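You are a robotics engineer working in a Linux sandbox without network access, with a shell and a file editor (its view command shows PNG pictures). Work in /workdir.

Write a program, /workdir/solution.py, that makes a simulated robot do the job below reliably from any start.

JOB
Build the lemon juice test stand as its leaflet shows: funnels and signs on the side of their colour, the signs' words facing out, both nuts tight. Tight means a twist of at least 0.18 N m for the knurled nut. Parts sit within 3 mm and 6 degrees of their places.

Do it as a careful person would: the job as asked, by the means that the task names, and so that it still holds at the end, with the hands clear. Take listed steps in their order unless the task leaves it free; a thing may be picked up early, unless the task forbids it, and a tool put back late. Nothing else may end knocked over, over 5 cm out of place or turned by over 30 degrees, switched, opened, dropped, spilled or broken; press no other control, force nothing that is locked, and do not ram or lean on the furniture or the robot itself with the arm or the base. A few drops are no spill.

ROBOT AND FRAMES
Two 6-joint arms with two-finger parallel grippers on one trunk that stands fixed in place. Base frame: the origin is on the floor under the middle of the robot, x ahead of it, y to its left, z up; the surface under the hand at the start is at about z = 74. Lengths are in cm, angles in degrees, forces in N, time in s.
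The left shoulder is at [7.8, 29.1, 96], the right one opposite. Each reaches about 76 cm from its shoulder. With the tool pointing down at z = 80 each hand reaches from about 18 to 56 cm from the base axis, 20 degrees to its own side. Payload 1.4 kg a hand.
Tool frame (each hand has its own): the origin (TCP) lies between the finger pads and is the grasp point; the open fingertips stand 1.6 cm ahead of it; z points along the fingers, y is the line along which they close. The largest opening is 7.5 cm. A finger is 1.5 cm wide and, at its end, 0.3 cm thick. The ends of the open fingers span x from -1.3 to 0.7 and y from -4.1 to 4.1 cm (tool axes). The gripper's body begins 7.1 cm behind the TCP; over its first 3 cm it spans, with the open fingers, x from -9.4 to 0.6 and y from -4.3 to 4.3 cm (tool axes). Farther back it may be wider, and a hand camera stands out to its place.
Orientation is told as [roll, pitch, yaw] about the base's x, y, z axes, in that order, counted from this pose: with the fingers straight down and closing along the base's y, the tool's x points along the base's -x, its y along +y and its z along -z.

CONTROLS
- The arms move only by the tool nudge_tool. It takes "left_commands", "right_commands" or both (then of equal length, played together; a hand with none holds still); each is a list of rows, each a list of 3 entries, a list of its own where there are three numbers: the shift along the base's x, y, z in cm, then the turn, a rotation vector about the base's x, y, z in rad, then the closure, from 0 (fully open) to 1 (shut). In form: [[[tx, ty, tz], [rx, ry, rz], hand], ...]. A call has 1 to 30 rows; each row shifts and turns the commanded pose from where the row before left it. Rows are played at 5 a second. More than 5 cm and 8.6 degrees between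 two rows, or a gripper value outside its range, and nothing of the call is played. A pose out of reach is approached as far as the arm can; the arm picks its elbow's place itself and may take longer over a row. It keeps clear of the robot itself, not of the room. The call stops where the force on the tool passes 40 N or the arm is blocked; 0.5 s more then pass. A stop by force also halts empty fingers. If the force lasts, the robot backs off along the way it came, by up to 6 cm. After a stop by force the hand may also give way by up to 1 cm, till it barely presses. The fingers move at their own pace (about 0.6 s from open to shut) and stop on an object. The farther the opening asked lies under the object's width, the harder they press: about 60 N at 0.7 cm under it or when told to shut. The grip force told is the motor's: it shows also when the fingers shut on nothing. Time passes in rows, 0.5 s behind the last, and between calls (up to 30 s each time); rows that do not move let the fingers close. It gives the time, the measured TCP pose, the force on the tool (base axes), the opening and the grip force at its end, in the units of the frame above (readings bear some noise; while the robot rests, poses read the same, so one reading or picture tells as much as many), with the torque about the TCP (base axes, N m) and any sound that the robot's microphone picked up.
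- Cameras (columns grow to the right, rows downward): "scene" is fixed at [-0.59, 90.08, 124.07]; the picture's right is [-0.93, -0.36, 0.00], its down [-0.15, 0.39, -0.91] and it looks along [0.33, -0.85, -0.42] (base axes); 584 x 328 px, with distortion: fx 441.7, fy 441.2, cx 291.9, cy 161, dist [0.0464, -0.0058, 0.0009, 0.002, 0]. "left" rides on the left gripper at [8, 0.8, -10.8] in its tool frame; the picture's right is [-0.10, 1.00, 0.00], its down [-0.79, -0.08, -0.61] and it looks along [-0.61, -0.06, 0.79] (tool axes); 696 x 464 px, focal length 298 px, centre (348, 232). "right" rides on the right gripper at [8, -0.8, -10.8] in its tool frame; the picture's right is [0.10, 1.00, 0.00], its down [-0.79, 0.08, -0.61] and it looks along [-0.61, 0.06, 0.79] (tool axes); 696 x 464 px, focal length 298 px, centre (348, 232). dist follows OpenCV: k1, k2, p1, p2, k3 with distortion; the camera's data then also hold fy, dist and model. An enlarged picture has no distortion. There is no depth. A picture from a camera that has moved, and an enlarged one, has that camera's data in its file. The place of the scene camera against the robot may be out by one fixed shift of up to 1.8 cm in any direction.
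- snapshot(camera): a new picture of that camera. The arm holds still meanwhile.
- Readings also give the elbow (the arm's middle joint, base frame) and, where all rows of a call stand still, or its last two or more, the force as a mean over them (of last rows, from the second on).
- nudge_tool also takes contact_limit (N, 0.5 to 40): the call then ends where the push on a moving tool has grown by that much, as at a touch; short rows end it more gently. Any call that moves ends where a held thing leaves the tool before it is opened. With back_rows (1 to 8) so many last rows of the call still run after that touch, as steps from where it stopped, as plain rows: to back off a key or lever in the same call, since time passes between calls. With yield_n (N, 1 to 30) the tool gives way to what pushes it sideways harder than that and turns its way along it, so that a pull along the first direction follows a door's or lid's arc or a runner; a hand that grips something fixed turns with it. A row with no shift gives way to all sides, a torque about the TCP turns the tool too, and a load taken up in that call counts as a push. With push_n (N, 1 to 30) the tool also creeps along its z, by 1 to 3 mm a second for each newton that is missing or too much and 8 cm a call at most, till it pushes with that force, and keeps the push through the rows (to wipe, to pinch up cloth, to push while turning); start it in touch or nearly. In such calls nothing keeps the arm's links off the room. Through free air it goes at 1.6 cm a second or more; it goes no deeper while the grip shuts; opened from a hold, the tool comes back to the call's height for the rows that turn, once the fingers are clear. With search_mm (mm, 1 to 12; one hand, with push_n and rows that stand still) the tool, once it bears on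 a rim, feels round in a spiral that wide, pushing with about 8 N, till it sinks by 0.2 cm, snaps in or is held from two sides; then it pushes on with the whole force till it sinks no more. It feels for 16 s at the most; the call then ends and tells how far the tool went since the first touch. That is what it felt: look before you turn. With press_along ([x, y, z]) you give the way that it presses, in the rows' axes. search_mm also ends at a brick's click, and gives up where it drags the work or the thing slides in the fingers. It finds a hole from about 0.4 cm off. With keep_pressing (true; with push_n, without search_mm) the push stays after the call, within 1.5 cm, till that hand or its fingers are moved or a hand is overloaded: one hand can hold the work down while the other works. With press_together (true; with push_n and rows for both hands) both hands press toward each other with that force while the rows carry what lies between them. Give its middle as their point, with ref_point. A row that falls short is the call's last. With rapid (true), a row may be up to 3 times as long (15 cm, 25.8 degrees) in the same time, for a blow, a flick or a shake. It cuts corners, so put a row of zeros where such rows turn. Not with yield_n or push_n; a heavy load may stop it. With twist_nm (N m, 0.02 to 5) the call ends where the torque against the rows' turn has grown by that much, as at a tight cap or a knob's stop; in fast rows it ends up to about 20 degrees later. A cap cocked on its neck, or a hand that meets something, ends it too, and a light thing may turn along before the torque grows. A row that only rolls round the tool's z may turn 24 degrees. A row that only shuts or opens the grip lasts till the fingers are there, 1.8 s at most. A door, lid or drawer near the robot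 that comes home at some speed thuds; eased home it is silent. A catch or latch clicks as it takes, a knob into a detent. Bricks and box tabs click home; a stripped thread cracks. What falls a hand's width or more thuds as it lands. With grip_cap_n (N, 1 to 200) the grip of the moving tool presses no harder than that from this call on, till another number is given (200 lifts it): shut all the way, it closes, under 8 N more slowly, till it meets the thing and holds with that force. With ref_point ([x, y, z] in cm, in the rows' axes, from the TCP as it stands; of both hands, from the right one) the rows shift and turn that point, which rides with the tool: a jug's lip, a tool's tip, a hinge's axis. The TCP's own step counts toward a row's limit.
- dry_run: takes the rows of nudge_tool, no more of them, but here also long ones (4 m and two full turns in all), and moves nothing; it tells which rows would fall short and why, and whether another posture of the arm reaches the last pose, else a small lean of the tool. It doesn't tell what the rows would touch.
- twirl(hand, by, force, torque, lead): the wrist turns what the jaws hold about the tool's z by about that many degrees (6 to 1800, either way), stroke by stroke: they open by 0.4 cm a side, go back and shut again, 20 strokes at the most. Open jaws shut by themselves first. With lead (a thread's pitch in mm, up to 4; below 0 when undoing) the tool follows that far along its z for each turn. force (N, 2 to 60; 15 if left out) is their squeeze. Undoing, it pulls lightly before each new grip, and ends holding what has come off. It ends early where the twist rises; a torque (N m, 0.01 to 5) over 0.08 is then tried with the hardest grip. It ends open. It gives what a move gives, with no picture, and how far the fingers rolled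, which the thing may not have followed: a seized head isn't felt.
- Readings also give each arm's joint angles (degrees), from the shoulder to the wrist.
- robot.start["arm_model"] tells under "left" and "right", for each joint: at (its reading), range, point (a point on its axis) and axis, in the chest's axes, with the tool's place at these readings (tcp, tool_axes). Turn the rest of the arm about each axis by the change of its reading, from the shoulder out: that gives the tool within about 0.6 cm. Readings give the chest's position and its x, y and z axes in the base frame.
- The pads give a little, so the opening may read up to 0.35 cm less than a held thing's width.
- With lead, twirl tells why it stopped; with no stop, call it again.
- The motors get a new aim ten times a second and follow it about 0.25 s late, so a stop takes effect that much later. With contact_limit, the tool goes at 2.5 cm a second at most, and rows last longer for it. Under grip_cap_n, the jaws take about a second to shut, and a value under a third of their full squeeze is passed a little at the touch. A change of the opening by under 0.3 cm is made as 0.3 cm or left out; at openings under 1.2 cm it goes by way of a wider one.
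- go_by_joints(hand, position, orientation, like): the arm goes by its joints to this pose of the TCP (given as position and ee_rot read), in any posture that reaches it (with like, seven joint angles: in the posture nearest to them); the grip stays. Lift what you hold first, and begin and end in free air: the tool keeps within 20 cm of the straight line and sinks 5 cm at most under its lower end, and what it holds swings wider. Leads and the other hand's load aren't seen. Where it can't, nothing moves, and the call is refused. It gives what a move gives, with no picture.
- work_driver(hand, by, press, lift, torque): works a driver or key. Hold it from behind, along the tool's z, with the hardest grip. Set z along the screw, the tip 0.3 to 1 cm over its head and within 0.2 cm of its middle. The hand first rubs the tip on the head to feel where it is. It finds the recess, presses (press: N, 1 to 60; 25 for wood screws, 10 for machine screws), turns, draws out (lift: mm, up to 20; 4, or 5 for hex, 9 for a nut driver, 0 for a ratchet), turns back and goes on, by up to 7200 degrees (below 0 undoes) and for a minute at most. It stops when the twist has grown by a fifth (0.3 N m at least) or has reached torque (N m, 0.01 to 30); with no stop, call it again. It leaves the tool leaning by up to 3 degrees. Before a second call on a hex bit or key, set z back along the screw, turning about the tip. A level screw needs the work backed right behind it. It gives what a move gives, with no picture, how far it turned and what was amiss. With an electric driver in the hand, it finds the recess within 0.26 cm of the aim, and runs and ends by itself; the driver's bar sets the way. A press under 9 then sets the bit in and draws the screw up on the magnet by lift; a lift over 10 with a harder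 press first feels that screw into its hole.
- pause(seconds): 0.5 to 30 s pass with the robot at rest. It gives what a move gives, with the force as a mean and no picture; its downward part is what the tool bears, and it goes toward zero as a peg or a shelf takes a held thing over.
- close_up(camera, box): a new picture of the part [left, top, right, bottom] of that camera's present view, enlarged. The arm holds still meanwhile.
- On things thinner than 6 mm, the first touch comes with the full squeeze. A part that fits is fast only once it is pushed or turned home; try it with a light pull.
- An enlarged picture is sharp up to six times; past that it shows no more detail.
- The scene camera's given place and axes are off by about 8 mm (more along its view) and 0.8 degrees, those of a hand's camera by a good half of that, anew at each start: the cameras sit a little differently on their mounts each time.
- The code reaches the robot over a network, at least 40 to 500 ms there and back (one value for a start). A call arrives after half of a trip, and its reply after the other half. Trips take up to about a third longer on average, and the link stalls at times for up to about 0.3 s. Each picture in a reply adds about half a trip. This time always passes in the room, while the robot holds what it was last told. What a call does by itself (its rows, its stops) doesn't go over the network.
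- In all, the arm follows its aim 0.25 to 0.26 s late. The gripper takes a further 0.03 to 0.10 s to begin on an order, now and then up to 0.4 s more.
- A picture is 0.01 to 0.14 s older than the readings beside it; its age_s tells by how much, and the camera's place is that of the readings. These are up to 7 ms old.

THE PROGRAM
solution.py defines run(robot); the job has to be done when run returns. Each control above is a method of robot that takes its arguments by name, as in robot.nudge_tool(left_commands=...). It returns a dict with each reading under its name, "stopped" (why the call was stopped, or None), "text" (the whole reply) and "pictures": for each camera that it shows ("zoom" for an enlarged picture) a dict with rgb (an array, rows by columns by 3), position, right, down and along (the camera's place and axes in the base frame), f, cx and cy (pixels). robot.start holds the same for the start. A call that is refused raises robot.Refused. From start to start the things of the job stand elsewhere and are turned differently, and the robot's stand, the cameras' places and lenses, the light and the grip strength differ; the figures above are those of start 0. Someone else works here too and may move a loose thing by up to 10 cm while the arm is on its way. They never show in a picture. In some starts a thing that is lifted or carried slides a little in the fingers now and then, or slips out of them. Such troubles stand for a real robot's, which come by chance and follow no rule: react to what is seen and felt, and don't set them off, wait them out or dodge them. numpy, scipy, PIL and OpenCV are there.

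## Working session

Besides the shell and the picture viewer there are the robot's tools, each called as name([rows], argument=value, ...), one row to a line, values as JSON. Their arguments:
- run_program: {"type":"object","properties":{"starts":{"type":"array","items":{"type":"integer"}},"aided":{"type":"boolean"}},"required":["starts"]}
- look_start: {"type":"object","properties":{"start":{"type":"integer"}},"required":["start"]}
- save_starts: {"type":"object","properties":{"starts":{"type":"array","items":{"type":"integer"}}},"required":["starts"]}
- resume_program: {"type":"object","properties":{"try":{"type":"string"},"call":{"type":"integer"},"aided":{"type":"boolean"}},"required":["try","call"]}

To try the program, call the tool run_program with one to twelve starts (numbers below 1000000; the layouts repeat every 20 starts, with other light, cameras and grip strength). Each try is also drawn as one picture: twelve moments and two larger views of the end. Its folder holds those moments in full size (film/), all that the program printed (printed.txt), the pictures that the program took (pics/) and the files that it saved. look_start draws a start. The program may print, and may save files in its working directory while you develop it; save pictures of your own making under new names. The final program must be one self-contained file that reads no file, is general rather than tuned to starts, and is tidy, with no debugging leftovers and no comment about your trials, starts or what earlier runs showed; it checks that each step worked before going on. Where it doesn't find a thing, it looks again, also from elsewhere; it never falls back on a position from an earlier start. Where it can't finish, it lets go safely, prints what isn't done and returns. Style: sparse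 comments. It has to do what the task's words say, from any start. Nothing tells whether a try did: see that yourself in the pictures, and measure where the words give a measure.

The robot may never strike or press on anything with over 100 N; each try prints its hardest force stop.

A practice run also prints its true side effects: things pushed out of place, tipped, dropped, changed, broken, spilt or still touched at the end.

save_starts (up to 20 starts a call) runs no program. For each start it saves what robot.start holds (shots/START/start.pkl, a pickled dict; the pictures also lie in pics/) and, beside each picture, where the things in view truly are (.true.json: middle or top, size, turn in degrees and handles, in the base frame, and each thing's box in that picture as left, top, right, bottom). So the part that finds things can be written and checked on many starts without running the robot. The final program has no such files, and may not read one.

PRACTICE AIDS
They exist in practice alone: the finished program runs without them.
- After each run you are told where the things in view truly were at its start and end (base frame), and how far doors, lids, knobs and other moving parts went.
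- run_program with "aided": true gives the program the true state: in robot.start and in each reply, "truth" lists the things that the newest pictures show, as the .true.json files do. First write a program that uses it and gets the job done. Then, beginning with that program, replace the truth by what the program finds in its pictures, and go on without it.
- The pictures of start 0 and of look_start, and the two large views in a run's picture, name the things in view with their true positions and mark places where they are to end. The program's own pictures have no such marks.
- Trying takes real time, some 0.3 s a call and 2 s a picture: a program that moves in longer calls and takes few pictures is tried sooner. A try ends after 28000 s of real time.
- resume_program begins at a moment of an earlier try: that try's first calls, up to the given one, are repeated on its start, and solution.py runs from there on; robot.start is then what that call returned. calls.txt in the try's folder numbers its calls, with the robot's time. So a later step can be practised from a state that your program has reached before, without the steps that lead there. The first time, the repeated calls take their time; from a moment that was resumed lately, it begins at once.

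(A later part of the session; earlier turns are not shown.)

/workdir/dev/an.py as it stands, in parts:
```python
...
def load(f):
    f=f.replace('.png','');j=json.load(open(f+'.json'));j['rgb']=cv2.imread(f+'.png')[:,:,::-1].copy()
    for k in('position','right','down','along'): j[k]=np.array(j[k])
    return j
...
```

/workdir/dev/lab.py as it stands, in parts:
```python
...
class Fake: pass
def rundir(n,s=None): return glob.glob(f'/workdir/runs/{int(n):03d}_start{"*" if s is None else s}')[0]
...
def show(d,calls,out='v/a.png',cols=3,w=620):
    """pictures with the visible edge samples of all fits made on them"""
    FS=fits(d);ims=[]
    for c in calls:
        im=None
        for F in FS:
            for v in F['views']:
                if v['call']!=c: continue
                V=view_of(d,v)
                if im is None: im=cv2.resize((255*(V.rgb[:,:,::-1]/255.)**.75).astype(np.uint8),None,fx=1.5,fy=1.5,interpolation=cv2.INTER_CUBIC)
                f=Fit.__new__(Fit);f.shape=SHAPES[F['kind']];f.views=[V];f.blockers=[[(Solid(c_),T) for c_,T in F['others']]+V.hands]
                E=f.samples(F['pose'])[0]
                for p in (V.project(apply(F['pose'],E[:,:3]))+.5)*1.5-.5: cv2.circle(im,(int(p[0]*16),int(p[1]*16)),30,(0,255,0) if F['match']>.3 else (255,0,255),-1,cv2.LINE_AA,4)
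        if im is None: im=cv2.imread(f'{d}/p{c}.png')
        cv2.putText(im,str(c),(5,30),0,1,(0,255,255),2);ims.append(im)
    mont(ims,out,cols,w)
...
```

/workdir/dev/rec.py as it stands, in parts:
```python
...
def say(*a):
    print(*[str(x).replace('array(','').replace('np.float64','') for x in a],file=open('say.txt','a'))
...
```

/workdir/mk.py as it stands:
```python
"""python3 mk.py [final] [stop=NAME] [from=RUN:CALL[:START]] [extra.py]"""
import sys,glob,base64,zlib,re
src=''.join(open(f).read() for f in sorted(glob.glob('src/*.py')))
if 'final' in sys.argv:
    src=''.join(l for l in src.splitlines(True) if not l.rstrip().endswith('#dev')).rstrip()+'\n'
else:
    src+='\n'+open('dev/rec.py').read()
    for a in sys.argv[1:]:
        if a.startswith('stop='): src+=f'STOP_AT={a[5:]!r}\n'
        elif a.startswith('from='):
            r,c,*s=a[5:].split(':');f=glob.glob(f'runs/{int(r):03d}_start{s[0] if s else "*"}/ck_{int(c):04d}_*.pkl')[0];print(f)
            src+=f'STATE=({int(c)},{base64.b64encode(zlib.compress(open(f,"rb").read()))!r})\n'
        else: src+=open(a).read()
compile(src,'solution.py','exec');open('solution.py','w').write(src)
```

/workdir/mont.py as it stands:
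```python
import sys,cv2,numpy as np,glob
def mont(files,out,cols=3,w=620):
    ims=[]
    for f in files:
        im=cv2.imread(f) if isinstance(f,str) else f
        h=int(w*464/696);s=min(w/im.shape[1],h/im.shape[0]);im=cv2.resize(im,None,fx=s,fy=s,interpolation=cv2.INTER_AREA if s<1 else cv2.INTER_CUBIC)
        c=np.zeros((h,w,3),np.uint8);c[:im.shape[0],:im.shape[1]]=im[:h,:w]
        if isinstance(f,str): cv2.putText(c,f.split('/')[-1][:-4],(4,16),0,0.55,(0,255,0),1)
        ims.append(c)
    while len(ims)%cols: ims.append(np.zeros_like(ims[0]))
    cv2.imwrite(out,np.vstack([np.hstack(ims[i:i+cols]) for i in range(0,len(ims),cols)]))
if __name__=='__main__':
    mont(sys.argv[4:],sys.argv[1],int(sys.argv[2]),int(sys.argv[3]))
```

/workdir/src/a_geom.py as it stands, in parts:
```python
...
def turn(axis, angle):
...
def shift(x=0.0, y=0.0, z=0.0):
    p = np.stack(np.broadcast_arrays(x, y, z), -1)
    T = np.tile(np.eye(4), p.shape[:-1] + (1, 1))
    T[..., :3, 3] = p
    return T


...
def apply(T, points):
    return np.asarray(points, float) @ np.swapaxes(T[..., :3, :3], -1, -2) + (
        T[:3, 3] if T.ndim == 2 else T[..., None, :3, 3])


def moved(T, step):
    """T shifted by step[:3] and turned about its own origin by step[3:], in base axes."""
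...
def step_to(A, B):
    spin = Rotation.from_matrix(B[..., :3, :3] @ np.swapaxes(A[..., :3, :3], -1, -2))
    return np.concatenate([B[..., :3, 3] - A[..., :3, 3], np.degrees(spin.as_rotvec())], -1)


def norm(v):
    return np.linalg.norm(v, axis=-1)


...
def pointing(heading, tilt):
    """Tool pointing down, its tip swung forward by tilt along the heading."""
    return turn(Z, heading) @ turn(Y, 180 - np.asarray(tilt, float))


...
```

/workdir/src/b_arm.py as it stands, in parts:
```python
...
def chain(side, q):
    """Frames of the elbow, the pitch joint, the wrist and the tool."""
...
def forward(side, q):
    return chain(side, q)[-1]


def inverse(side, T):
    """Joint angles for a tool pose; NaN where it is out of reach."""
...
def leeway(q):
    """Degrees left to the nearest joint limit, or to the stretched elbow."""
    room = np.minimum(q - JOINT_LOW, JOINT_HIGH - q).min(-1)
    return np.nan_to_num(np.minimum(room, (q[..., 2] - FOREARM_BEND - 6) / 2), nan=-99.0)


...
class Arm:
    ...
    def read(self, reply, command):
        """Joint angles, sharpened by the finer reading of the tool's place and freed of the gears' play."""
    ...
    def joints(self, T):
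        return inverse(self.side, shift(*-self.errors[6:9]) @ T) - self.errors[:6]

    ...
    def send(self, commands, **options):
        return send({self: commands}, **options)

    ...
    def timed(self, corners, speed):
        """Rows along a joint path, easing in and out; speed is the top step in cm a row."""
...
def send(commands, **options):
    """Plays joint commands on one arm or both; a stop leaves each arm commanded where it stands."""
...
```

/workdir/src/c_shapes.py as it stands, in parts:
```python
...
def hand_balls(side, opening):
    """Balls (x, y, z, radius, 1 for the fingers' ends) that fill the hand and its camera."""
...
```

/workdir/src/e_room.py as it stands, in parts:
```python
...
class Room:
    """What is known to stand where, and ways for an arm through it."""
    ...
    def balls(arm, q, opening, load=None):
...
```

View /workdir/v/a.png

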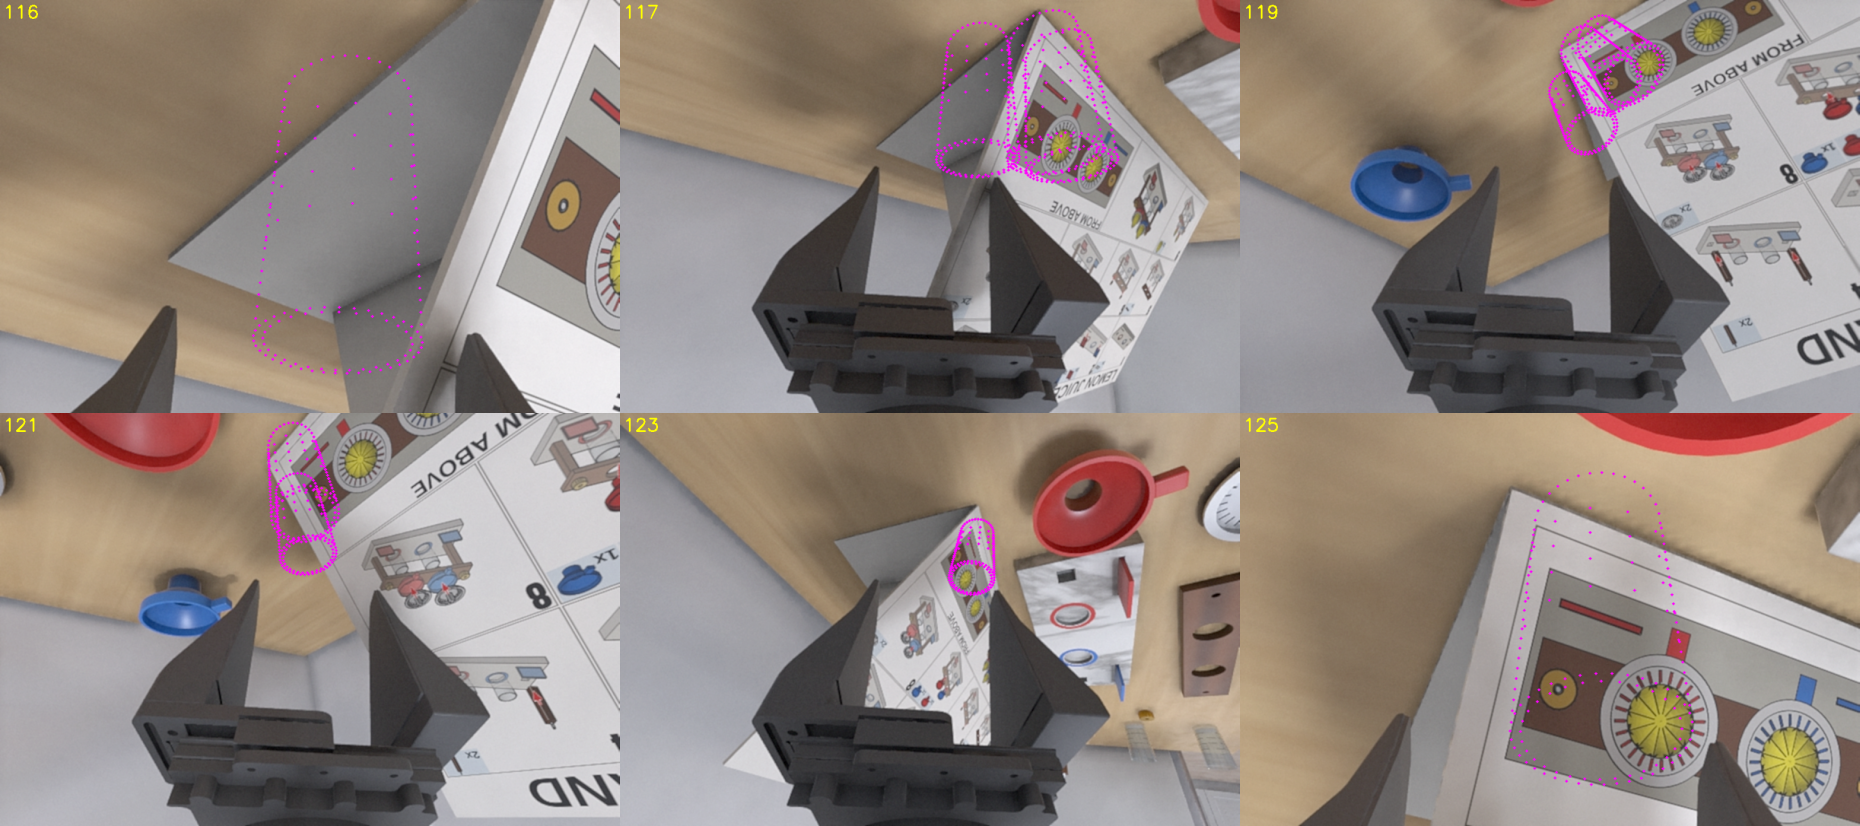

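```bash
cd /workdir && cut -c1-220 runs/032_start2/say.txt | grep -n "REACH\|tighten\|^CK\|^[0-9]\|result\|gap" | head -80; tail -12 runs/032_start2/say.txt | cut -c1-200
```

```text
3:CK 46 survey 90.3 87
4:90.3 47 red sign 1 [('left', 21, [41.87, -1.87]))]
27:    result [0.16 0.05 0.07 0.35 0.21 0.66]
28:CK 80 sign1 154.5 113
29:154.5 81 blue sign -1 [('left', 21, [43.58, 19.28]))]
51:    result [0.15 0.16 0.09 0.02 0.28 0.24]
52:CK 108 sign-1 189.5 132
53:189.5 109 glass 1 [('left', 7, [47.62,  3.07]))]
55:   REACH ["left hand out of reach, approached as far as the arm can: row 10 (row 10: the arm would meet the robot's body; short by 0.3 cm and 0.0 degrees)"]
76:    result [ -0.05   0.17  -0.02   0.19   1.19 119.48]
77:CK 139 glass1 231.4 154
78:231.4 140 glass -1 [('left', 21, [48.35, 13.49]))]
101:    result [-0.02  0.04  0.02 -0.16  0.09 59.84]
102:CK 173 glass-1 278.5 177
103:278.5 174 post 1 [('left', 21, [47.13, -4.1 ]))]
125:    result [ 0.1   0.19  0.57  0.19 -0.21  0.11]
126:CK 210 post1 326.8 201
127:326.8 211 post -1 [('left', 7, [48.93, 20.65]))]
148:    result [-0.05 -0.02 -0.04 -0.03 -0.23 -0.27]
149:CK 245 post-1 371.2 224
150:371.2 246 bridge 0 [('left', 14, [48.05,  8.4 ]))]
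171:    result [   0.01    0.07    0.07    0.32   -1.28 -179.7 ]
172:CK 283 bridge0 417.0 247
173:417.0 284 nut 1 [('right', 14, [47.03, -4.  ]))]
174:   REACH ["right hand out of reach, approached as far as the arm can: row 27 (row 27: the arm would meet the robot's body; short by 0.5 cm and 1.0 degrees)"]
195:    result [ 0.09  0.16 -0.03 -0.16 -0.03 61.07]
202:   gap 0.5973475648100418
209:   gap 0.5498086151814249
216:   gap 0.49078670509834976
223:   gap 0.2361414034551984
230:   gap 0.20642833418847883
237:   gap 0.12145557389408734
244:   tighten 7.0 2.16 2.44 [-0.01, 0.1, 0.16]
245:CK 427 nut1 752.6 430
246:752.6 428 nut -1 [('left', 0, [48.87, 20.78]))]
267:    result [  -0.16    0.01   -0.02    0.14   -0.36 -179.6 ]
274:   gap 0.5522128267913956
281:   gap 0.4156860323136925
288:   gap 0.2542827805138529
295:   gap 0.11113244736980332
302:   gap -0.04553511918455799
308:   tighten 7.0 0.27 2.38 [-0.14, 0.07, 0.07]
309:   tighten 14.0 0.66 2.35 [0.12, 0.11, 0.34]
310:CK 546 nut-1 1055.4 612
311:1055.4 547 red funnel 1 [('right', 35, [47.42,  3.16]))]
333:    result [ 0.18 -0.21 -0.09 -0.18 -0.23 -0.21]
334:CK 580 funnel1 1104.4 637
335:1104.4 581 blue funnel -1 [('right', 0, [26.5, -8.5])), ('left', 35, [48.42, 13.64]))]
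346:1151.2 602 blue funnel -1 [('left', 35, [48.42, 13.64]))]
379:    result [ 0.1   0.07 -0.05  0.23 -0.15  3.87]
380:CK 663 funnel-1 1237.9 697
381:1237.9 664 sieve 1 [('left', 21, [47.78,  3.06]))]
403:    result [  -0.1     0.08    0.14    0.23   -0.57 -177.74]
404:CK 700 sieve1 1298.3 727
405:1298.3 701 sieve -1 [('right', 7, [31. ,  0.5])), ('left', 14, [48.71, 13.55]))]
407:1307.0 704 sieve -1 [('right', 7, [31. ,  0.5])), ('left', 14, [48.71, 13.55]))]
    set_down(room, arm, goal)
    ~~~~~~~~^^^^^^^^^^^^^^^^^
  File "solution.py", line 1611, in set_down
    room.travel(arm, arm.joints(shift(z=2.5) @ pose @ inv(held)))
    ~~~~~~~~~~~^^^^^^^^^^^^^^^^^^^^^^^^^^^^^^^^^^^^^^^^^^^^^^^^^^
  File "solution.py", line 875, in travel
    reply = arm.follow(self.route(arm, goal), 2.4 if arm.load else 3.0)
                       ~~~~~~~~~~^^^^^^^^^^^
  File "solution.py", line 871, in route
    raise NoWay("no free way for the arm")
<run_path>.NoWay: no free way for the arm
```

```bash
cd /workdir && cat > /tmp/q2.py <<'E'
exec(open('/workdir/dev/lab.py').read())
d=rundir(32,2);L=pickle.load(open(d+'/log.pkl','rb'))
for c,h in ((111,'left'),(285,'right')):
    s=1 if h=='left' else -1
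    for i in range(c-3,c+2):
        n,kw,r=L[i]
        if h+'_position' in r: print(i,n,len(kw.get(h+'_commands',[])),r[h+'_joint angles'],r[h+'_position'],r[h+'_ee_rot'],r[h+'_elbow'])
    i=c-1
    while h+'_position' not in L[i][2]: i-=1
    r=L[i][2];T=shift(*r[h+'_position']);T[:3,:3]=Rotation.from_euler('xyz',r[h+'_ee_rot'],degrees=True).as_matrix();T=T@turn(Y,180)
    for k,(t,w,_) in enumerate(L[c][1][h+'_commands']):
        T=moved(T,np.r_[t,np.degrees(w)]);q=inverse(s,T);C=chain(s,q)
        if k%3==0: print(k+1,q,[c_[:3,3] for c_ in C], apply(T,[[8.6,0,-11.6],[-9.4,0,-10]]).ravel())
E
python3 /tmp/q2.py | cut -c1-260
```

```text
109 nudge_tool 19 [29.0, -13.1, 0.0, 146.7, 38.5, 86.6, -32.1] [21.99, 22.71, 84.76] [1.4, -8.5, -61.5] [2.51, 31.92, 121.7]
111 nudge_tool 12 [29.8, -5.9, 0.0, 150.6, 27.5, 86.9, -31.0] [22.2, 22.31, 81.31] [1.4, -8.3, -61.1] [5.39, 30.4, 122.3]
112 go_by_joints 0 [29.7, -6.0, 0.0, 150.6, 27.5, 86.8, -31.1] [22.22, 22.3, 81.33] [1.4, -8.4, -61.1] [5.39, 30.4, 122.3]
1 [-28.94 -12.05 145.59  36.76   2.01  30.85] [array([  2.93,  31.7 , 121.82]), array([ 22.08,  21.1 , 109.29]), array([ 23.18,  20.5 , 101.99]), array([23.19, 22.4 , 84.9 ])] [17.46 31.07 94.93 26.49 15.47 96.28]
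4 [-28.98  -9.54 147.62  33.31   1.93  29.46] [array([  3.92,  31.15, 122.04]), array([ 22.15,  21.06, 107.81]), array([ 23.12,  20.52, 100.5 ]), array([22.76, 22.55, 83.42])] [17.03 31.01 93.62 26.44 15.62 94.68]
7 [-30.18  -6.17 149.61  27.95   1.89  29.16] [array([  5.28,  30.42, 122.25]), array([ 22.06,  20.66, 106.14]), array([23.02, 20.11, 98.82]), array([22.69, 22.14, 81.75])] [17.09 30.68 91.95 26.26 15.15 93.01]
10 [-30.39  -3.5  150.86  24.06   0.55  28.96] [array([  6.33,  29.8 , 122.35]), array([ 22.09,  20.56, 104.96]), array([23.05, 20.  , 97.64]), array([22.9 , 22.37, 80.6 ])] [17.16 30.7  90.91 26.37 15.17 91.76]
282 nudge_tool 0 [-17.9, -5.1, 0.0, 90.0, 86.2, 86.0, -20.1] [27.97, -37.48, 105.98] [0.6, -9.7, 2.4] [5.7, -29.89, 122.28]
284 nudge_tool 0 [-17.9, -5.1, 0.0, 90.0, 86.2, 86.1, -20.1] [27.97, -37.48, 105.98] [0.6, -9.7, 2.4] [5.7, -29.89, 122.28]
285 nudge_tool 28 [68.5, 46.9, 0.0, 78.6, 39.0, 81.5, -22.7] [22.58, 14.26, 80.4] [1.7, -17.6, 92.1] [13.78, -10.2, 114.0]
286 go_by_joints 0 [68.4, 46.8, 0.0, 78.6, 39.0, 81.6, -22.6] [22.65, 14.22, 80.46] [1.6, -17.6, 92.0] [13.8, -10.2, 114.1]
1 [-17.21  -3.57  89.79  84.29  -4.21 -20.37] [array([  6.34, -30.11, 122.35]), array([ 29.32, -37.22, 129.95]), array([ 30.48, -37.58, 122.65]), array([ 29.13, -37.49, 105.5 ])] [ 18.61 -38.24 115.37  36.58 -37.15 117.03]
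4 [-10.62   0.49  87.73  80.58  -5.72 -21.52] [array([  8.19, -30.41, 122.4 ]), array([ 32.07, -34.89, 129.16]), array([ 33.49, -35.15, 121.9 ]), array([ 32.74, -34.96, 104.72])] [ 22.09 -37.33 114.17  39.65 -33.78 116.51]
7 [  2.02   8.24  86.01  73.66  -6.35 -21.87] [array([ 11.78, -29.8 , 122.13]), array([ 36.64, -28.92, 126.29]), array([ 38.19, -28.86, 119.06]), array([ 37.69, -28.67, 101.86])] [ 27.71 -33.49 111.12  43.97 -26.07 113.79]
10 [ 14.58  15.91  84.34  66.79  -6.99 -22.21] [array([ 14.94, -27.67, 121.39]), array([ 39.31, -21.34, 122.93]), array([ 40.91, -20.92, 115.72]), array([ 40.6 , -20.62,  98.52])] [ 31.85 -27.69 107.57  45.98 -16.83 110.57]
13 [ 26.16  22.96  82.82  60.44  -7.57 -22.52] [array([ 17.04, -24.58, 120.31]), array([ 39.66, -13.47, 119.42]), array([ 41.25, -12.69, 112.23]), array([ 41.05, -12.21,  95.04])] [ 33.87 -21.07 103.89  45.4   -7.56 107.19]
16 [ 37.26  29.69  81.4   54.35  -8.12 -22.81] [array([ 18.  , -20.87, 118.93]), array([ 37.91,  -5.73, 115.72]), array([ 39.39,  -4.6 , 108.56]), array([39.21, -3.91, 91.37])] [ 33.89 -14.16 100.03  42.47   1.33 103.63]
19 [ 47.71  36.    80.08  48.6   -8.64 -23.07] [array([ 17.79, -17.04, 117.36]), array([ 34.37,   1.19, 111.97]), array([ 35.69,   2.63, 104.84]), array([35.44,  3.54, 87.66])] [ 32.11  -7.66  96.14  37.61   9.11 100.01]
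22 [ 57.78  42.08  78.83  43.05  -9.14 -23.33] [array([ 16.5 , -13.34, 115.59]), array([ 29.35,   7.05, 108.16]), array([ 30.44,   8.78, 101.05]), array([30.05,  9.89, 83.89])] [28.8  -1.85 92.19 31.17 15.58 96.33]
25 [ 66.3   47.21  77.78  38.34  -9.57 -23.54] [array([ 14.59, -10.43, 113.93]), array([ 24.04,  11.1 , 104.8 ]), array([24.89, 13.05, 97.71]), array([24.32, 14.31, 80.57])] [24.9   2.4  88.72 24.56 19.93 93.08]
28 [ 69.25  48.98  77.41  36.71  -9.71 -23.61] [array([ 13.77,  -9.5 , 113.33]), array([ 22.01,  12.27, 103.62]), array([22.78, 14.28, 96.54]), array([22.13, 15.58, 79.4 ])] [23.34  3.69 87.49 22.07 21.16 91.94]
```

```bash
cd /workdir && ls shots/4 shots/4/pics runs/032_start2 | head -40 | tr '\n' ' '; ls runs/032_start2/film; python3 - <<'E'
import pickle
for s in (0,2,4,8):
    d=pickle.load(open(f'/workdir/shots/{s}/start.pkl','rb'));print(s,[k for k in d if 'left' not in k and 'right' not in k],d['pictures']['scene']['position'])
E
python3 mont.py v/a.png 3 620 runs/032_start2/film/*0[269]*.* runs/032_start4/film/*0[269]*.* 2>&1 | tail -1
```

```text
runs/032_start2: calls.txt ck_0046_survey.pkl ck_0080_sign1.pkl ck_0108_sign-1.pkl ck_0139_glass1.pkl ck_0173_glass-1.pkl ck_0210_post1.pkl ck_0245_post-1.pkl ck_0283_bridge0.pkl ck_0427_nut1.pkl ck_0546_nut-1.pkl ck_0580_funnel1.pkl ck_0663_funnel-1.pkl ck_0700_sieve1.pkl film film.png fits.pkl log.pkl p103.png p104.png p108.png p11.png p110.png p118.png p120.png p122.png p123.png p127.png p128.png p13.png p134.png p135.png p139.png p141.png p148.png p15.png p150.png p152.png p153.png 00_0s.png
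01_44s.png
02_88s.png
03_146s.png
04_205s.png
05_285s.png
06_442s.png
07_630s.png
08_823s.png
09_970s.png
10_1144s.png
11_1321s.png
0 ['stopped', 'text', 'time_s', 'chest position', 'chest axes', 'pictures', 'arm_model'] [ -0.59  90.08 124.07]
2 ['stopped', 'text', 'time_s', 'chest position', 'chest axes', 'pictures', 'arm_model'] [ -0.44 -33.49 213.64]
4 ['stopped', 'text', 'time_s', 'chest position', 'chest axes', 'head pan, tilt', 'pictures', 'arm_model'] [  3.28   0.63 146.33]
8 ['stopped', 'text', 'time_s', 'chest position', 'chest axes', 'pictures', 'arm_model'] [-58.67 123.4  145.21]
```

View /workdir/v/a.png

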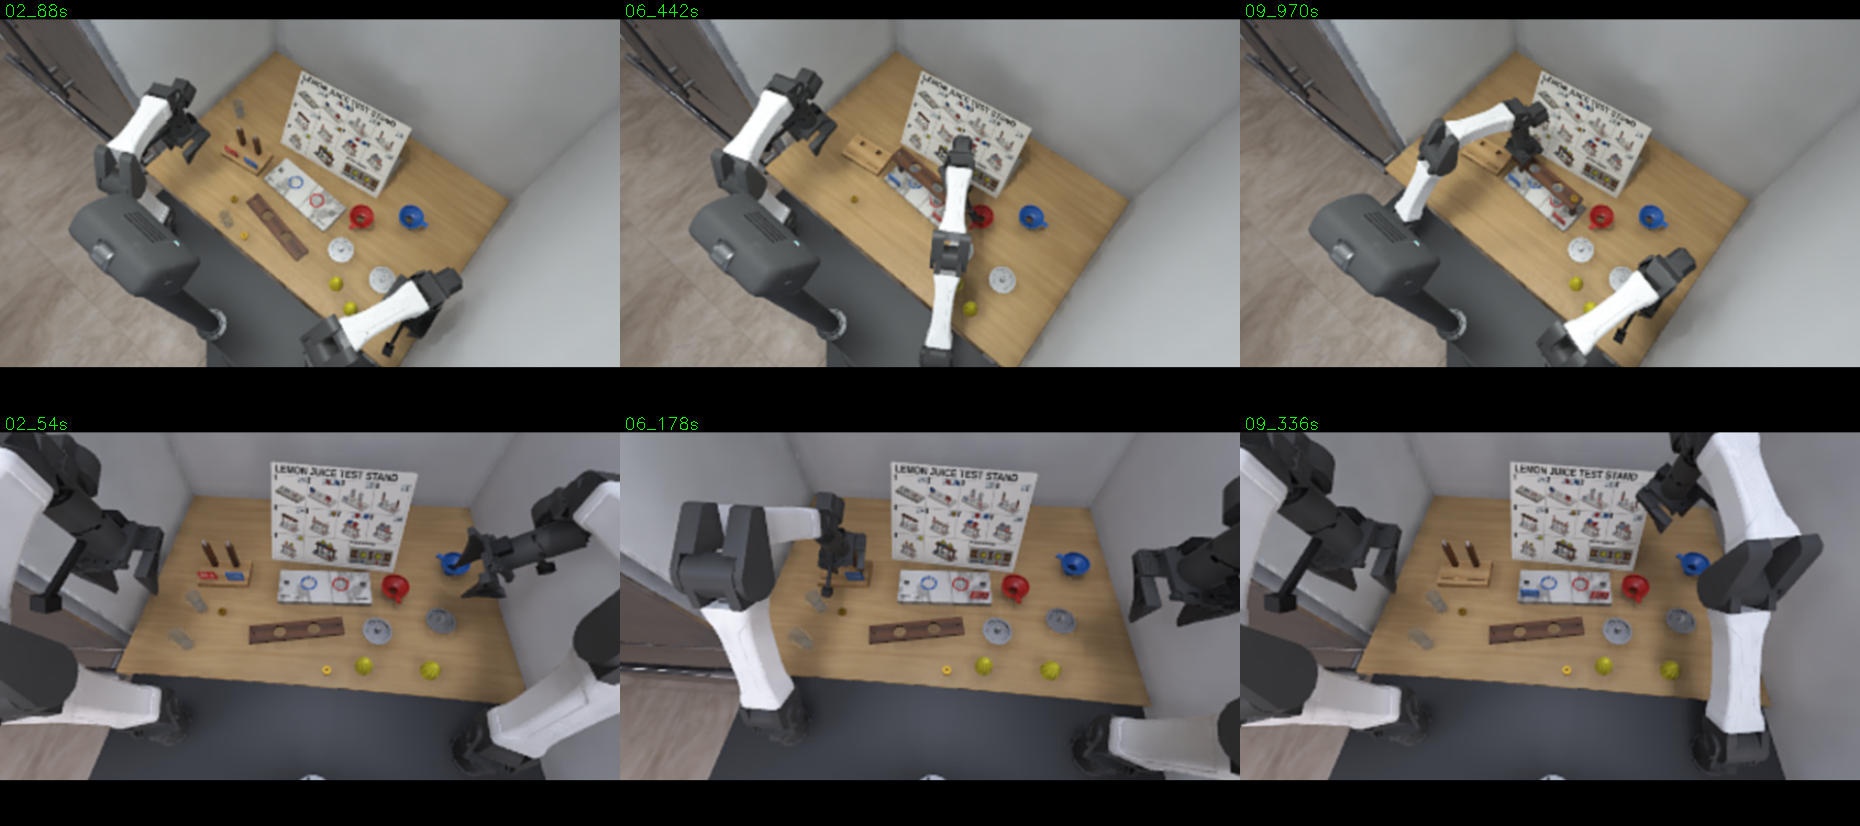

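```bash
cd /workdir && cat > dev/p1.py <<'E'
def _run(robot):
    room=Room(robot);L,R=room.arms;rng=np.random.default_rng(0);out=[]
    def row(A,B):
        d=step_to(A,B);return [d[:3].tolist(),np.radians(d[3:]).tolist(),0.0]
    def dry(**kw):
        try: r=robot.dry_run(**kw)
        except robot.Refused as e: return {'text':'REFUSED '+str(e)}
        return r
    # body
    room.fixtures=[]
    send({L:L.timed([L.joints(shift(27,45,105)@pointing(0,5))],3)})
    n=0
    while n<350:
        T=shift(*rng.uniform([12,-50,78],[34,25,118]))@pointing(rng.uniform(-90,130),rng.uniform(-25,70));q=inverse(-1,T)
        if not leeway(q)>2: continue
        n+=1;r=dry(right_commands=[row(forward(-1,R.command),T)]);out.append(('body',None,q,r['text']))
        if n<6: say(q,r)
    n=0
    while n<450:
        p=rng.uniform([26,-5,92],[40,5,112])
        A=shift(*p)@pointing(rng.uniform(-130,0),rng.uniform(0,120))@turn(Z,rng.uniform(-100,100));B=shift(*p+rng.normal(size=3)*2)@pointing(rng.uniform(0,130),rng.uniform(0,120))@turn(Z,rng.uniform(-100,100))
        a,b=inverse(1,A),inverse(-1,B)
        if not min(leeway(a),leeway(b))>2: continue
        n+=1;r=dry(left_commands=[row(forward(1,L.command),A)],right_commands=[row(forward(-1,R.command),B)]);out.append(('pair',a,b,r['text']))
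        if n<6: say(a,b,r)
    pickle.dump(out,open('dry.pkl','wb'))
E
python3 mk.py dev/p1.py
```

```text
(no output)
```

run_program(starts=[2])

```text
start 2: the program ran to its end; ended at 73 s after 801 calls; force stops 0; side effects: none; picture: runs/033_start2/film.png
truly, at the start (base frame, cm): marble slab middle [47.9, 8.8, 75.1], turned -94.0 degrees; funnel bridge middle [32.6, 8.6, 74.6], turned -101.0 degrees; square post middle [49.1, 39.5, 81.4], turned -84.0 degrees; test glass middle [22.8, 22.5, 77.8], turned 170.0 degrees; blue sign middle [44.2, 31.0, 77.7], turned -84.0 degrees; blue funnel middle [63.2, -26.7, 76.7], turned 7.0 degrees; pip sieve middle [39.8, -14.0, 75.6], turned -93.0 degrees; reamer cone middle [29.8, -19.7, 76.7], turned 104.0 degrees; square post middle [49.9, 32.4, 81.4], turned -84.0 degrees; test glass middle [59.0, 50.7, 77.8], turned 119.0 degrees; red sign middle [43.2, 39.7, 77.7], turned -84.0 degrees; red funnel middle [51.6, -12.6, 76.7], turned -93.0 degrees; pip sieve middle [40.3, -30.5, 75.6], turned 64.0 degrees; reamer cone middle [26.3, -28.1, 76.7], turned -52.0 degrees; knurled nut middle [22.8, 14.8, 74.8], turned -20.0 degrees; knurled nut middle [30.6, 26.9, 74.8], turned -155.0 degrees
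truly, at the end (base frame, cm): marble slab middle [47.9, 8.8, 75.1], turned -94.0 degrees; funnel bridge middle [32.6, 8.6, 74.6], turned -101.0 degrees; square post middle [49.1, 39.5, 81.4], turned -84.0 degrees; test glass middle [22.8, 22.5, 77.8], turned 170.0 degrees; blue sign middle [44.2, 31.0, 77.7], turned -84.0 degrees; blue funnel middle [63.2, -26.7, 76.7], turned 7.0 degrees; pip sieve middle [39.8, -14.0, 75.6], turned -93.0 degrees; reamer cone middle [29.8, -19.7, 76.7], turned 104.0 degrees; square post middle [49.9, 32.4, 81.4], turned -84.0 degrees; test glass middle [59.0, 50.7, 77.8], turned 119.0 degrees; red sign middle [43.2, 39.7, 77.7], turned -84.0 degrees; red funnel middle [51.6, -12.6, 76.7], turned -93.0 degrees; pip sieve middle [40.3, -30.5, 75.6], turned 64.0 degrees; reamer cone middle [26.3, -28.1, 76.7], turned -52.0 degrees; knurled nut middle [22.8, 14.8, 74.8], turned -20.0 degrees; knurled nut middle [30.6, 26.9, 74.8], turned -155.0 degrees
```

```bash
cd /workdir; cut -c1-500 runs/033*/say.txt | head -30
```

```text
[ 52.23 -21.27 121.99  17.31  20.2   10.42] {'stopped': None, 'text': 'every row is in reach', 'every row is in reach': '', 'pictures': {}}
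[-26.49  -5.34  82.02  74.76  35.45  46.81] {'stopped': None, 'text': 'every row is in reach', 'every row is in reach': '', 'pictures': {}}
[ 17.6   -7.65 147.12  24.29 -19.14 -48.37] {'stopped': None, 'text': 'every row is in reach', 'every row is in reach': '', 'pictures': {}}
[ 11.49 -18.46 110.37  77.2    5.53  26.62] {'stopped': None, 'text': 'every row is in reach', 'every row is in reach': '', 'pictures': {}}
[ 18.41  -8.42 108.71  79.61  54.1   89.87] {'stopped': None, 'text': 'every row is in reach', 'every row is in reach': '', 'pictures': {}}
[-65.67  -6.68 137.9    1.51 -28.06  37.28] [ 48.98  20.92  87.84  63.82 -29.34 -93.87] {'stopped': None, 'text': 'every row is in reach', 'every row is in reach': '', 'pictures': {}}
[-62.54  16.72 145.83 -74.06 -33.    33.61] [45.47 17.46 89.03 53.86 14.44 61.91] {'stopped': None, 'text': 'left hand would fall short: row 1 (row 1: the arm would meet the other arm; short by 1.1 cm and 2.0 degrees; another posture of the arm reaches the last pose)', 'left hand would fall short': 'row 1 (row 1: the arm would meet the other arm; short by 1.1 cm and 2.0 degrees; another posture of the arm reaches the last pose)', 'pictures': {}}
[-76.44 -17.73 127.26   4.61 -55.62  32.27] [ 52.21  -4.64 136.52 -40.44 -36.46 -78.57] {'stopped': None, 'text': 'left hand would fall short: row 1 (row 1: the arm would meet the other arm; short by 3.2 cm and 8.0 degrees; another posture of the arm reaches the last pose)\nright hand would fall short: row 1 (row 1: the arm would meet the other arm; short by 1.8 cm and 14.0 degrees; another posture of the arm reaches the last pose)', 'left hand would fall short': 'row 1 (row 1: the arm would mee
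[-54.17  -5.35 122.62  36.17   7.44  85.21] [ 63.57  -5.56 144.04  -6.28  37.42  95.74] {'stopped': None, 'text': 'every row is in reach', 'every row is in reach': '', 'pictures': {}}
[-44.8  -12.06 165.32 -71.22  19.39  53.3 ] [53.71 25.15 56.71 76.82  3.59 19.79] {'stopped': None, 'text': 'every row is in reach', 'every row is in reach': '', 'pictures': {}}
```

```bash
cd /workdir && cat > /tmp/q3.py <<'E'
exec(open('/workdir/dev/lab.py').read())
import re,collections
D=pickle.load(open(rundir(33)+'/dry.pkl','rb'))
def why(t): 
    m=re.findall(r'\(row 1: ([^;]*);',t);return m[0] if m else t[:40]
print(collections.Counter((k,why(t)) for k,a,b,t in D))
B=[(b,t) for k,a,b,t in D if k=='body' and 'body' in t]
for b,t in B[:200]:
    s=re.findall(r'short by ([\d.]+)',t)[0]
    if float(s)<3:
        C=chain(-1,b);hb=hand_balls(-1,7.5);P=apply(C[3],hb[:,:3]);low=P[:,2]-hb[:,3]<93
        print(s,b.round(),C[0][:3,3].round(),C[1][:3,3].round(),C[3][:3,3].round(),'minx low',(P[low,0]-hb[low,3]).min().round(1) if low.any() else None,'mast',(norm(P[:,:2])-hb[:,3]).min().round(1))
E
python3 /tmp/q3.py
```

```text
Counter({('pair', 'every row is in reach'): 284, ('body', 'every row is in reach'): 281, ('pair', 'the arm would meet the other arm'): 127, ('body', "the arm would meet the robot's body"): 67, ('pair', 'joint 4 at its end (1 is at the shoulder)'): 38, ('body', 'joint 4 at its end (1 is at the shoulder)'): 2, ('pair', "the arm would meet the robot's body"): 1})
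2.1 [ 60.  12. 144. -19.  16.  16.] [ 10. -23. 122.] [ 17. -10. 102.] [27. -0. 81.] minx low 14.1 mast 16.5
2.6 [ 40. -35. 168.  19.  19.  31.] [ -4. -39. 118.] [ 13. -24. 105.] [ 21. -22.  83.] minx low 5.9 mast 22.0
1.5 [ 93.  -5. 146.   5.  40.  44.] [  6. -30. 122.] [  5. -10. 107.] [13. -0. 87.] minx low -0.3 mast 2.3
2.2 [ 53.  27. 107.  58. -21.  58.] [ 15. -19. 119.] [ 28.  -1. 107.] [16. -1. 86.] minx low 14.2 mast 11.0
2.0 [ 62.  31. 122.  39.  20. -58.] [ 13. -16. 119.] [21. -2. 99.] [ 26. -12.  79.] minx low 14.6 mast 15.3
2.2 [75. 38. 85. 74.  2. -6.] [ 11. -12. 117.] [ 17.  11. 108.] [15. -1. 87.] minx low 9.6 mast 9.8
2.7 [ 67.  23. 126.  12.  36.  59.] [ 11. -19. 120.] [ 18.  -2. 102.] [26. -0. 80.] minx low 10.4 mast 10.4
2.1 [ 58. -31. 161.  14. -18. -22.] [ -0. -40. 119.] [ 12. -21. 108.] [15. -9. 86.] minx low 8.6 mast 11.8
0.3 [ 52. -48. 140.  50.  14.  17.] [ -5. -44. 114.] [ 10. -24. 119.] [ 19. -17.  97.] minx low None mast 18.8
0.4 [ 59.  20. 129.  14.  10.  29.] [ 12. -20. 121.] [ 21.  -5. 103.] [23. -3. 79.] minx low 11.4 mast 14.2
1.1 [ 35. -35. 137.  77.  -3. -55.] [ -5. -38. 118.] [ 16. -23. 119.] [ 16. -26.  94.] minx low 12.0 mast 20.9
2.2 [ 73.  -6. 141.  41.  27.  81.] [  6. -31. 122.] [ 12. -10. 109.] [ 16. -10.  85.] minx low 1.2 mast 7.6
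1.5 [65. 36. 98. 48. 40. 93.] [ 13. -14. 117.] [ 22.   6. 105.] [29.  2. 82.] minx low 14.1 mast 15.9
1.9 [ 65.  -4. 154.  14.  26.  58.] [  6. -30. 122.] [ 13. -14. 104.] [ 19. -12.  80.] minx low 3.7 mast 12.9
1.6 [65. 38. 97. 40. -0. -2.] [ 14. -13. 117.] [ 23.   6. 104.] [22.  4. 79.] minx low 16.3 mast 17.2
1.7 [ 28. -42. 149.  65. -11. -53.] [ -8. -37. 116.] [ 14. -25. 114.] [ 15. -25.  90.] minx low 10.1 mast 21.0
1.8 [ 30.  -6. 141.  49.  -5.  50.] [  5. -30. 122.] [ 24. -20. 109.] [ 18. -18.  86.] minx low 15.4 mast 17.3
2.9 [ 34. -62. 148.  63.  28.  39.] [-12. -42. 108.] [  8. -29. 116.] [ 19. -28.  94.] minx low 18.2 mast 24.4
1.5 [ 10. -27. 136.  78.   5. -34.] [ -4. -32. 120.] [ 21. -27. 117.] [ 15. -32.  94.] minx low 12.0 mast 27.9
2.7 [ 70.  42.  88.  26. -10. -21.] [ 13. -12. 116.] [ 21.  10. 104.] [22. 16. 81.] minx low 15.7 mast 19.5
```

```bash
cd /workdir && cat > /tmp/q3.py <<'E'
exec(open('/workdir/dev/lab.py').read())
import re,collections
D=pickle.load(open(rundir(33)+'/dry.pkl','rb'))
r=Fake();r.start=pickle.load(open(rundir(33)+'/log.pkl','rb'))[0][2];room=Room(r);L,R=room.arms
Q=np.array([b for k,a,b,t in D if k=='body' and 'joint' not in t]);y=np.array(['body' in t for k,a,b,t in D if k=='body' and 'joint' not in t])
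sh=np.array([float((re.findall(r'short by ([\d.]+)',t)+[0])[0]) for k,a,b,t in D if k=='body' and 'joint' not in t])
C,rad=room.balls(R,Q,7.5)
def gap(p):
    x0,z0,x1,y1=p
    a=np.maximum(C[...,0]-x0,C[...,2]-z0)-rad;b=np.maximum(C[...,0]-x1,np.abs(C[...,1])-y1)-rad
    return np.minimum(a,b).min(1)
rng=np.random.default_rng(0);best=[]
for _ in range(6000):
    p=rng.uniform([12,86,0,0],[20,100,16,25]);g=gap(p);best.append((3*((g>0)&y).sum()+((g<=0)&~y).sum(),((g>0)&y).sum(),((g<=0)&~y).sum(),*p))
print(np.array(sorted(best)[:8]))
g=gap(sorted(best)[0][3:])
for i in np.flatnonzero((g>0)&y): print('miss',g[i].round(1),sh[i],Q[i].round(),[c[:3,3].round() for c in chain(-1,Q[i])])
P=[(a,b,t) for k,a,b,t in D if k=='pair' and 'joint' not in t and 'body' not in t]
A,ra=room.balls(L,np.array([p[0] for p in P]),7.5);B,rb=room.balls(R,np.array([p[1] for p in P]),7.5);y=np.array(['other' in p[2] for p in P])
d=norm(A[:,:,None]-B[:,None])-ra[:,None]-rb
hb=hand_balls(1,7.5);n=len(hb);grp=np.r_[np.where(hb[:,2]>-7,0,np.where(hb[:,0]>1,3,np.where(hb[:,3]>3,2,1))),[4]*6];names='finger palm wrist cam link'.split()
for i in range(5):
    for j in range(i,5):
        m=np.minimum(d[:,grp==i][:,:,grp==j].min((1,2)),d[:,grp==j][:,:,grp==i].min((1,2)));print(names[i],names[j],np.sort(m[~y])[:4])
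m=d.min((1,2));print('refused',np.sort(m[y])[::-1][:25]);print('free',np.sort(m[~y])[:25])
for i in np.flatnonzero(y&(m>.5)):
    k=np.unravel_index(d[i].argmin(),d[i].shape);print(m[i].round(1),names[grp[k[0]]],names[grp[k[1]]],re.findall(r'short by ([\d.]+ cm and [\d.]+)',P[i][2]))
E
python3 /tmp/q3.py | cut -c1-200 | head -70
```

```text
[[45.   11.   12.   16.46 86.03  0.   19.63]
 [46.   10.   16.   16.93 87.82  2.33 18.5 ]
 [49.   10.   19.   16.41 88.69  1.08 19.33]
 [50.   10.   20.   17.16 86.2   2.2  20.44]
 [50.   12.   14.   16.39 87.62  0.93 16.65]
 [51.   13.   12.   16.34 86.14  1.59 18.08]
 [52.   10.   22.   16.05 89.05  0.3  18.63]
 [52.   10.   22.   16.67 89.26  0.06 17.27]]
miss 1.1 13.0 [ -88.  -49.  157.   84.  -69. -102.] [array([  5., -12., 113.]), array([  6., -37., 112.]), array([  6., -36., 104.]), array([ 20., -34.,  94.])]
miss 4.2 6.3 [ 63. -70. 155.  61.  16.  23.] [array([ -4., -50., 105.]), array([  7., -29., 113.]), array([  8., -25., 107.]), array([ 14., -22.,  91.])]
miss 1.4 20.8 [-74. -15. 125.  65. -25. -79.] [array([  5., -25., 121.]), array([ 12., -49., 119.]), array([ 12., -50., 111.]), array([ 15., -50.,  94.])]
miss 3.4 3.9 [  4. -21. 139.  62.  -0. -10.] [array([ -1., -31., 121.]), array([ 23., -29., 114.]), array([ 23., -29., 107.]), array([ 19., -30.,  90.])]
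miss 1.6 10.8 [-22. -33. 155.  34. -13. -25.] [array([ -5., -25., 118.]), array([ 17., -34., 110.]), array([ 20., -35., 104.]), array([ 23., -35.,  87.])]
miss 5.4 0.3 [ 52. -48. 140.  50.  14.  17.] [array([ -5., -44., 114.]), array([ 10., -24., 119.]), array([ 13., -21., 113.]), array([ 19., -17.,  97.])]
miss 6.5 1.1 [ 35. -35. 137.  77.  -3. -55.] [array([ -5., -38., 118.]), array([ 16., -23., 119.]), array([ 16., -23., 111.]), array([ 16., -26.,  94.])]
miss 2.9 1.7 [ 28. -42. 149.  65. -11. -53.] [array([ -8., -37., 116.]), array([ 14., -25., 114.]), array([ 15., -25., 107.]), array([ 15., -25.,  90.])]
miss 2.5 7.9 [ -6. -20. 150.  42.  -2. -16.] [array([ -1., -29., 121.]), array([ 21., -32., 110.]), array([ 23., -32., 103.]), array([ 21., -32.,  85.])]
miss 4.3 2.9 [ 34. -62. 148.  63.  28.  39.] [array([-12., -42., 108.]), array([  8., -29., 116.]), array([ 11., -26., 110.]), array([ 19., -28.,  94.])]
miss 5.7 1.5 [ 10. -27. 136.  78.   5. -34.] [array([ -4., -32., 120.]), array([ 21., -27., 117.]), array([ 20., -27., 110.]), array([ 15., -32.,  94.])]
finger finger [-1.6  -1.58 -1.57 -1.46]
finger palm [-2.1  -2.06 -2.05 -2.04]
finger wrist [-1.26 -1.07 -1.   -0.88]
finger cam [-0.16  0.82  0.83  1.11]
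finger link [1.19 1.36 1.67 1.69]
palm palm [-2.88 -2.85 -2.78 -2.77]
palm wrist [-2.46 -2.32 -2.28 -1.81]
palm cam [-2.7  -2.64 -2.07 -2.02]
palm link [-0.94 -0.03  0.13  0.39]
wrist wrist [1.17 1.48 2.2  2.25]
wrist cam [-3.24 -2.09 -0.68 -0.46]
wrist link [1.89 3.44 3.49 3.77]
cam cam [-2.3  -1.39 -0.78 -0.35]
cam link [-0.31  0.5   0.93  1.16]
link link [2.38 4.59 4.77 5.05]
refused [-0.62 -1.18 -1.28 -1.31 -1.42 -1.49 -1.77 -1.8  -1.84 -1.86 -1.88 -1.91 -1.97 -2.03 -2.04 -2.07 -2.08 -2.15 -2.16 -2.16 -2.18 -2.18 -2.19 -2.19 -2.23]
free [-3.24 -2.88 -2.85 -2.78 -2.77 -2.7  -2.7  -2.68 -2.64 -2.63 -2.58 -2.52 -2.5  -2.5  -2.46 -2.42 -2.42 -2.42 -2.35 -2.34 -2.34 -2.32 -2.3  -2.29 -2.27]
```

```bash
cd /workdir && cat > /tmp/q3.py <<'E'
exec(open('/workdir/dev/lab.py').read())
import re,collections
D=pickle.load(open(rundir(33)+'/dry.pkl','rb'))
r=Fake();r.start=pickle.load(open(rundir(33)+'/log.pkl','rb'))[0][2];room=Room(r);L,R=room.arms
Q=np.array([b for k,a,b,t in D if k=='body' and 'joint' not in t]);y=np.array(['body' in t for k,a,b,t in D if k=='body' and 'joint' not in t])
sh=np.array([float((re.findall(r'short by ([\d.]+)',t)+[0])[0]) for k,a,b,t in D if k=='body' and 'joint' not in t])
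Q=np.vstack([Q,[-30.39,-3.5,150.86,24.06,.55,28.96]*np.array([-1,1,1,1,-1,-1]),[69.25,48.98,77.41,36.71,-9.71,-23.61]]);y=np.r_[y,True,True];sh=np.r_[sh,.3,.5]
C,rad=room.balls(R,Q,7.5)
def gap(p):
    x0,z0,r,z1,m=p
    a=np.maximum(C[...,0]-x0,C[...,2]-z0)-rad;b=np.maximum(np.hypot(C[...,0]-6,C[...,1]+30)-r,C[...,2]-z1)-rad;c=norm(C[...,:2])-m-rad
    return np.minimum(np.minimum(a,b),c).min(1)
rng=np.random.default_rng(0);best=[]
for it in range(7000):
    p=rng.uniform([12,80,2,90,0],[22,98,12,108,14]) if it<3000 else np.array(sorted(best)[it%5][3:])+rng.normal(size=5)*.6 if it%20==0 else p+rng.normal(size=5)*.15
    g=gap(p);best.append((3*((g>0)&y).sum()+((g<=0)&~y).sum(),((g>0)&y).sum(),((g<=0)&~y).sum(),*p))
print(np.array(sorted(best)[:4]))
g=gap(sorted(best)[0][3:])
for i in np.flatnonzero((g>0)&y): print('miss',g[i].round(1),sh[i],Q[i].round(),[c[:3,3].round() for c in chain(-1,Q[i])])
for i in np.flatnonzero((g<0)&~y): print('over',g[i].round(1),Q[i].round(),[c[:3,3].round() for c in chain(-1,Q[i])])
E
python3 /tmp/q3.py | sed 's/array//g' | cut -c1-170 | head -40
```

```text
[[ 16.     3.     7.    16.97  87.9    6.89 100.23  -0.52]
 [ 17.     3.     8.    16.83  87.59   6.91 100.54  -1.08]
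 [ 18.     2.    12.    17.12  87.9    7.16 100.47   0.11]
 [ 18.     3.     9.    16.43  87.57   6.97 100.52  -0.75]]
miss 5.6 20.8 [-74. -15. 125.  65. -25. -79.] [([  5., -25., 121.]), ([ 12., -49., 119.]), ([ 12., -50., 111.]), ([ 15., -50.,  94.])]
miss 1.4 20.8 [-79. -53. 162.  11. -45. -22.] [([  2., -11., 112.]), ([  7., -36., 109.]), ([  8., -42., 106.]), ([ 20., -49.,  96.])]
miss 0.1 0.3 [ 30.  -4. 151.  24.  -1. -29.] [([  6., -30., 122.]), ([ 22., -21., 105.]), ([ 23., -20.,  98.]), ([ 23., -22.,  81.])]
over -2.1 [ 77.  23. 114.  -5.  44.  32.] [([  9., -18., 120.]), ([ 13.,   3., 106.]), ([ 15.,   8., 101.]), ([26., 13., 89.])]
over -0.9 [ 95.  19. 118. -10.  43.  27.] [([  5., -19., 121.]), ([  3.,   2., 107.]), ([  3.,   7., 103.]), ([12., 17., 91.])]
over -2.1 [ 78.  20. 123. -29. -16.  -7.] [([  8., -19., 121.]), ([ 12.,  -0., 105.]), ([ 14.,   6., 102.]), ([12., 20., 91.])]
over -1.1 [82. 36. 87. 55. 38. 88.] [([  8., -13., 117.]), ([ 12.,  11., 109.]), ([ 12.,  11., 101.]), ([18., 10., 86.])]
over -1.0 [ 58. -22. 157.  29.  25.  55.] [([  2., -37., 120.]), ([ 13., -18., 107.]), ([ 14., -17., 100.]), ([ 19., -17.,  84.])]
over -1.0 [69. 56. 62. 39. 13. 28.] [([ 15.,  -8., 111.]), ([ 24.,  15., 105.]), ([25., 18., 98.]), ([27., 20., 81.])]
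over -1.0 [  2. -32. 161.  11.  33.  34.] [([ -6., -30., 118.]), ([ 17., -30., 108.]), ([ 22., -30., 102.]), ([ 29., -36.,  88.])]
```

```bash
cd /workdir && cat > /tmp/q4.py <<'E'
exec(open('/workdir/dev/lab.py').read())
d=rundir(32,4);ims=[]
for c in (2,5,6,13,42,43,45,46,123):
    im=cv2.imread(f'{d}/p{c}.png');cv2.putText(im,str(c),(5,30),0,1,(0,255,255),2);ims.append(im)
mont(ims,'v/a.png',3,620)
E
python3 /tmp/q4.py
```

```text
(no output)
```

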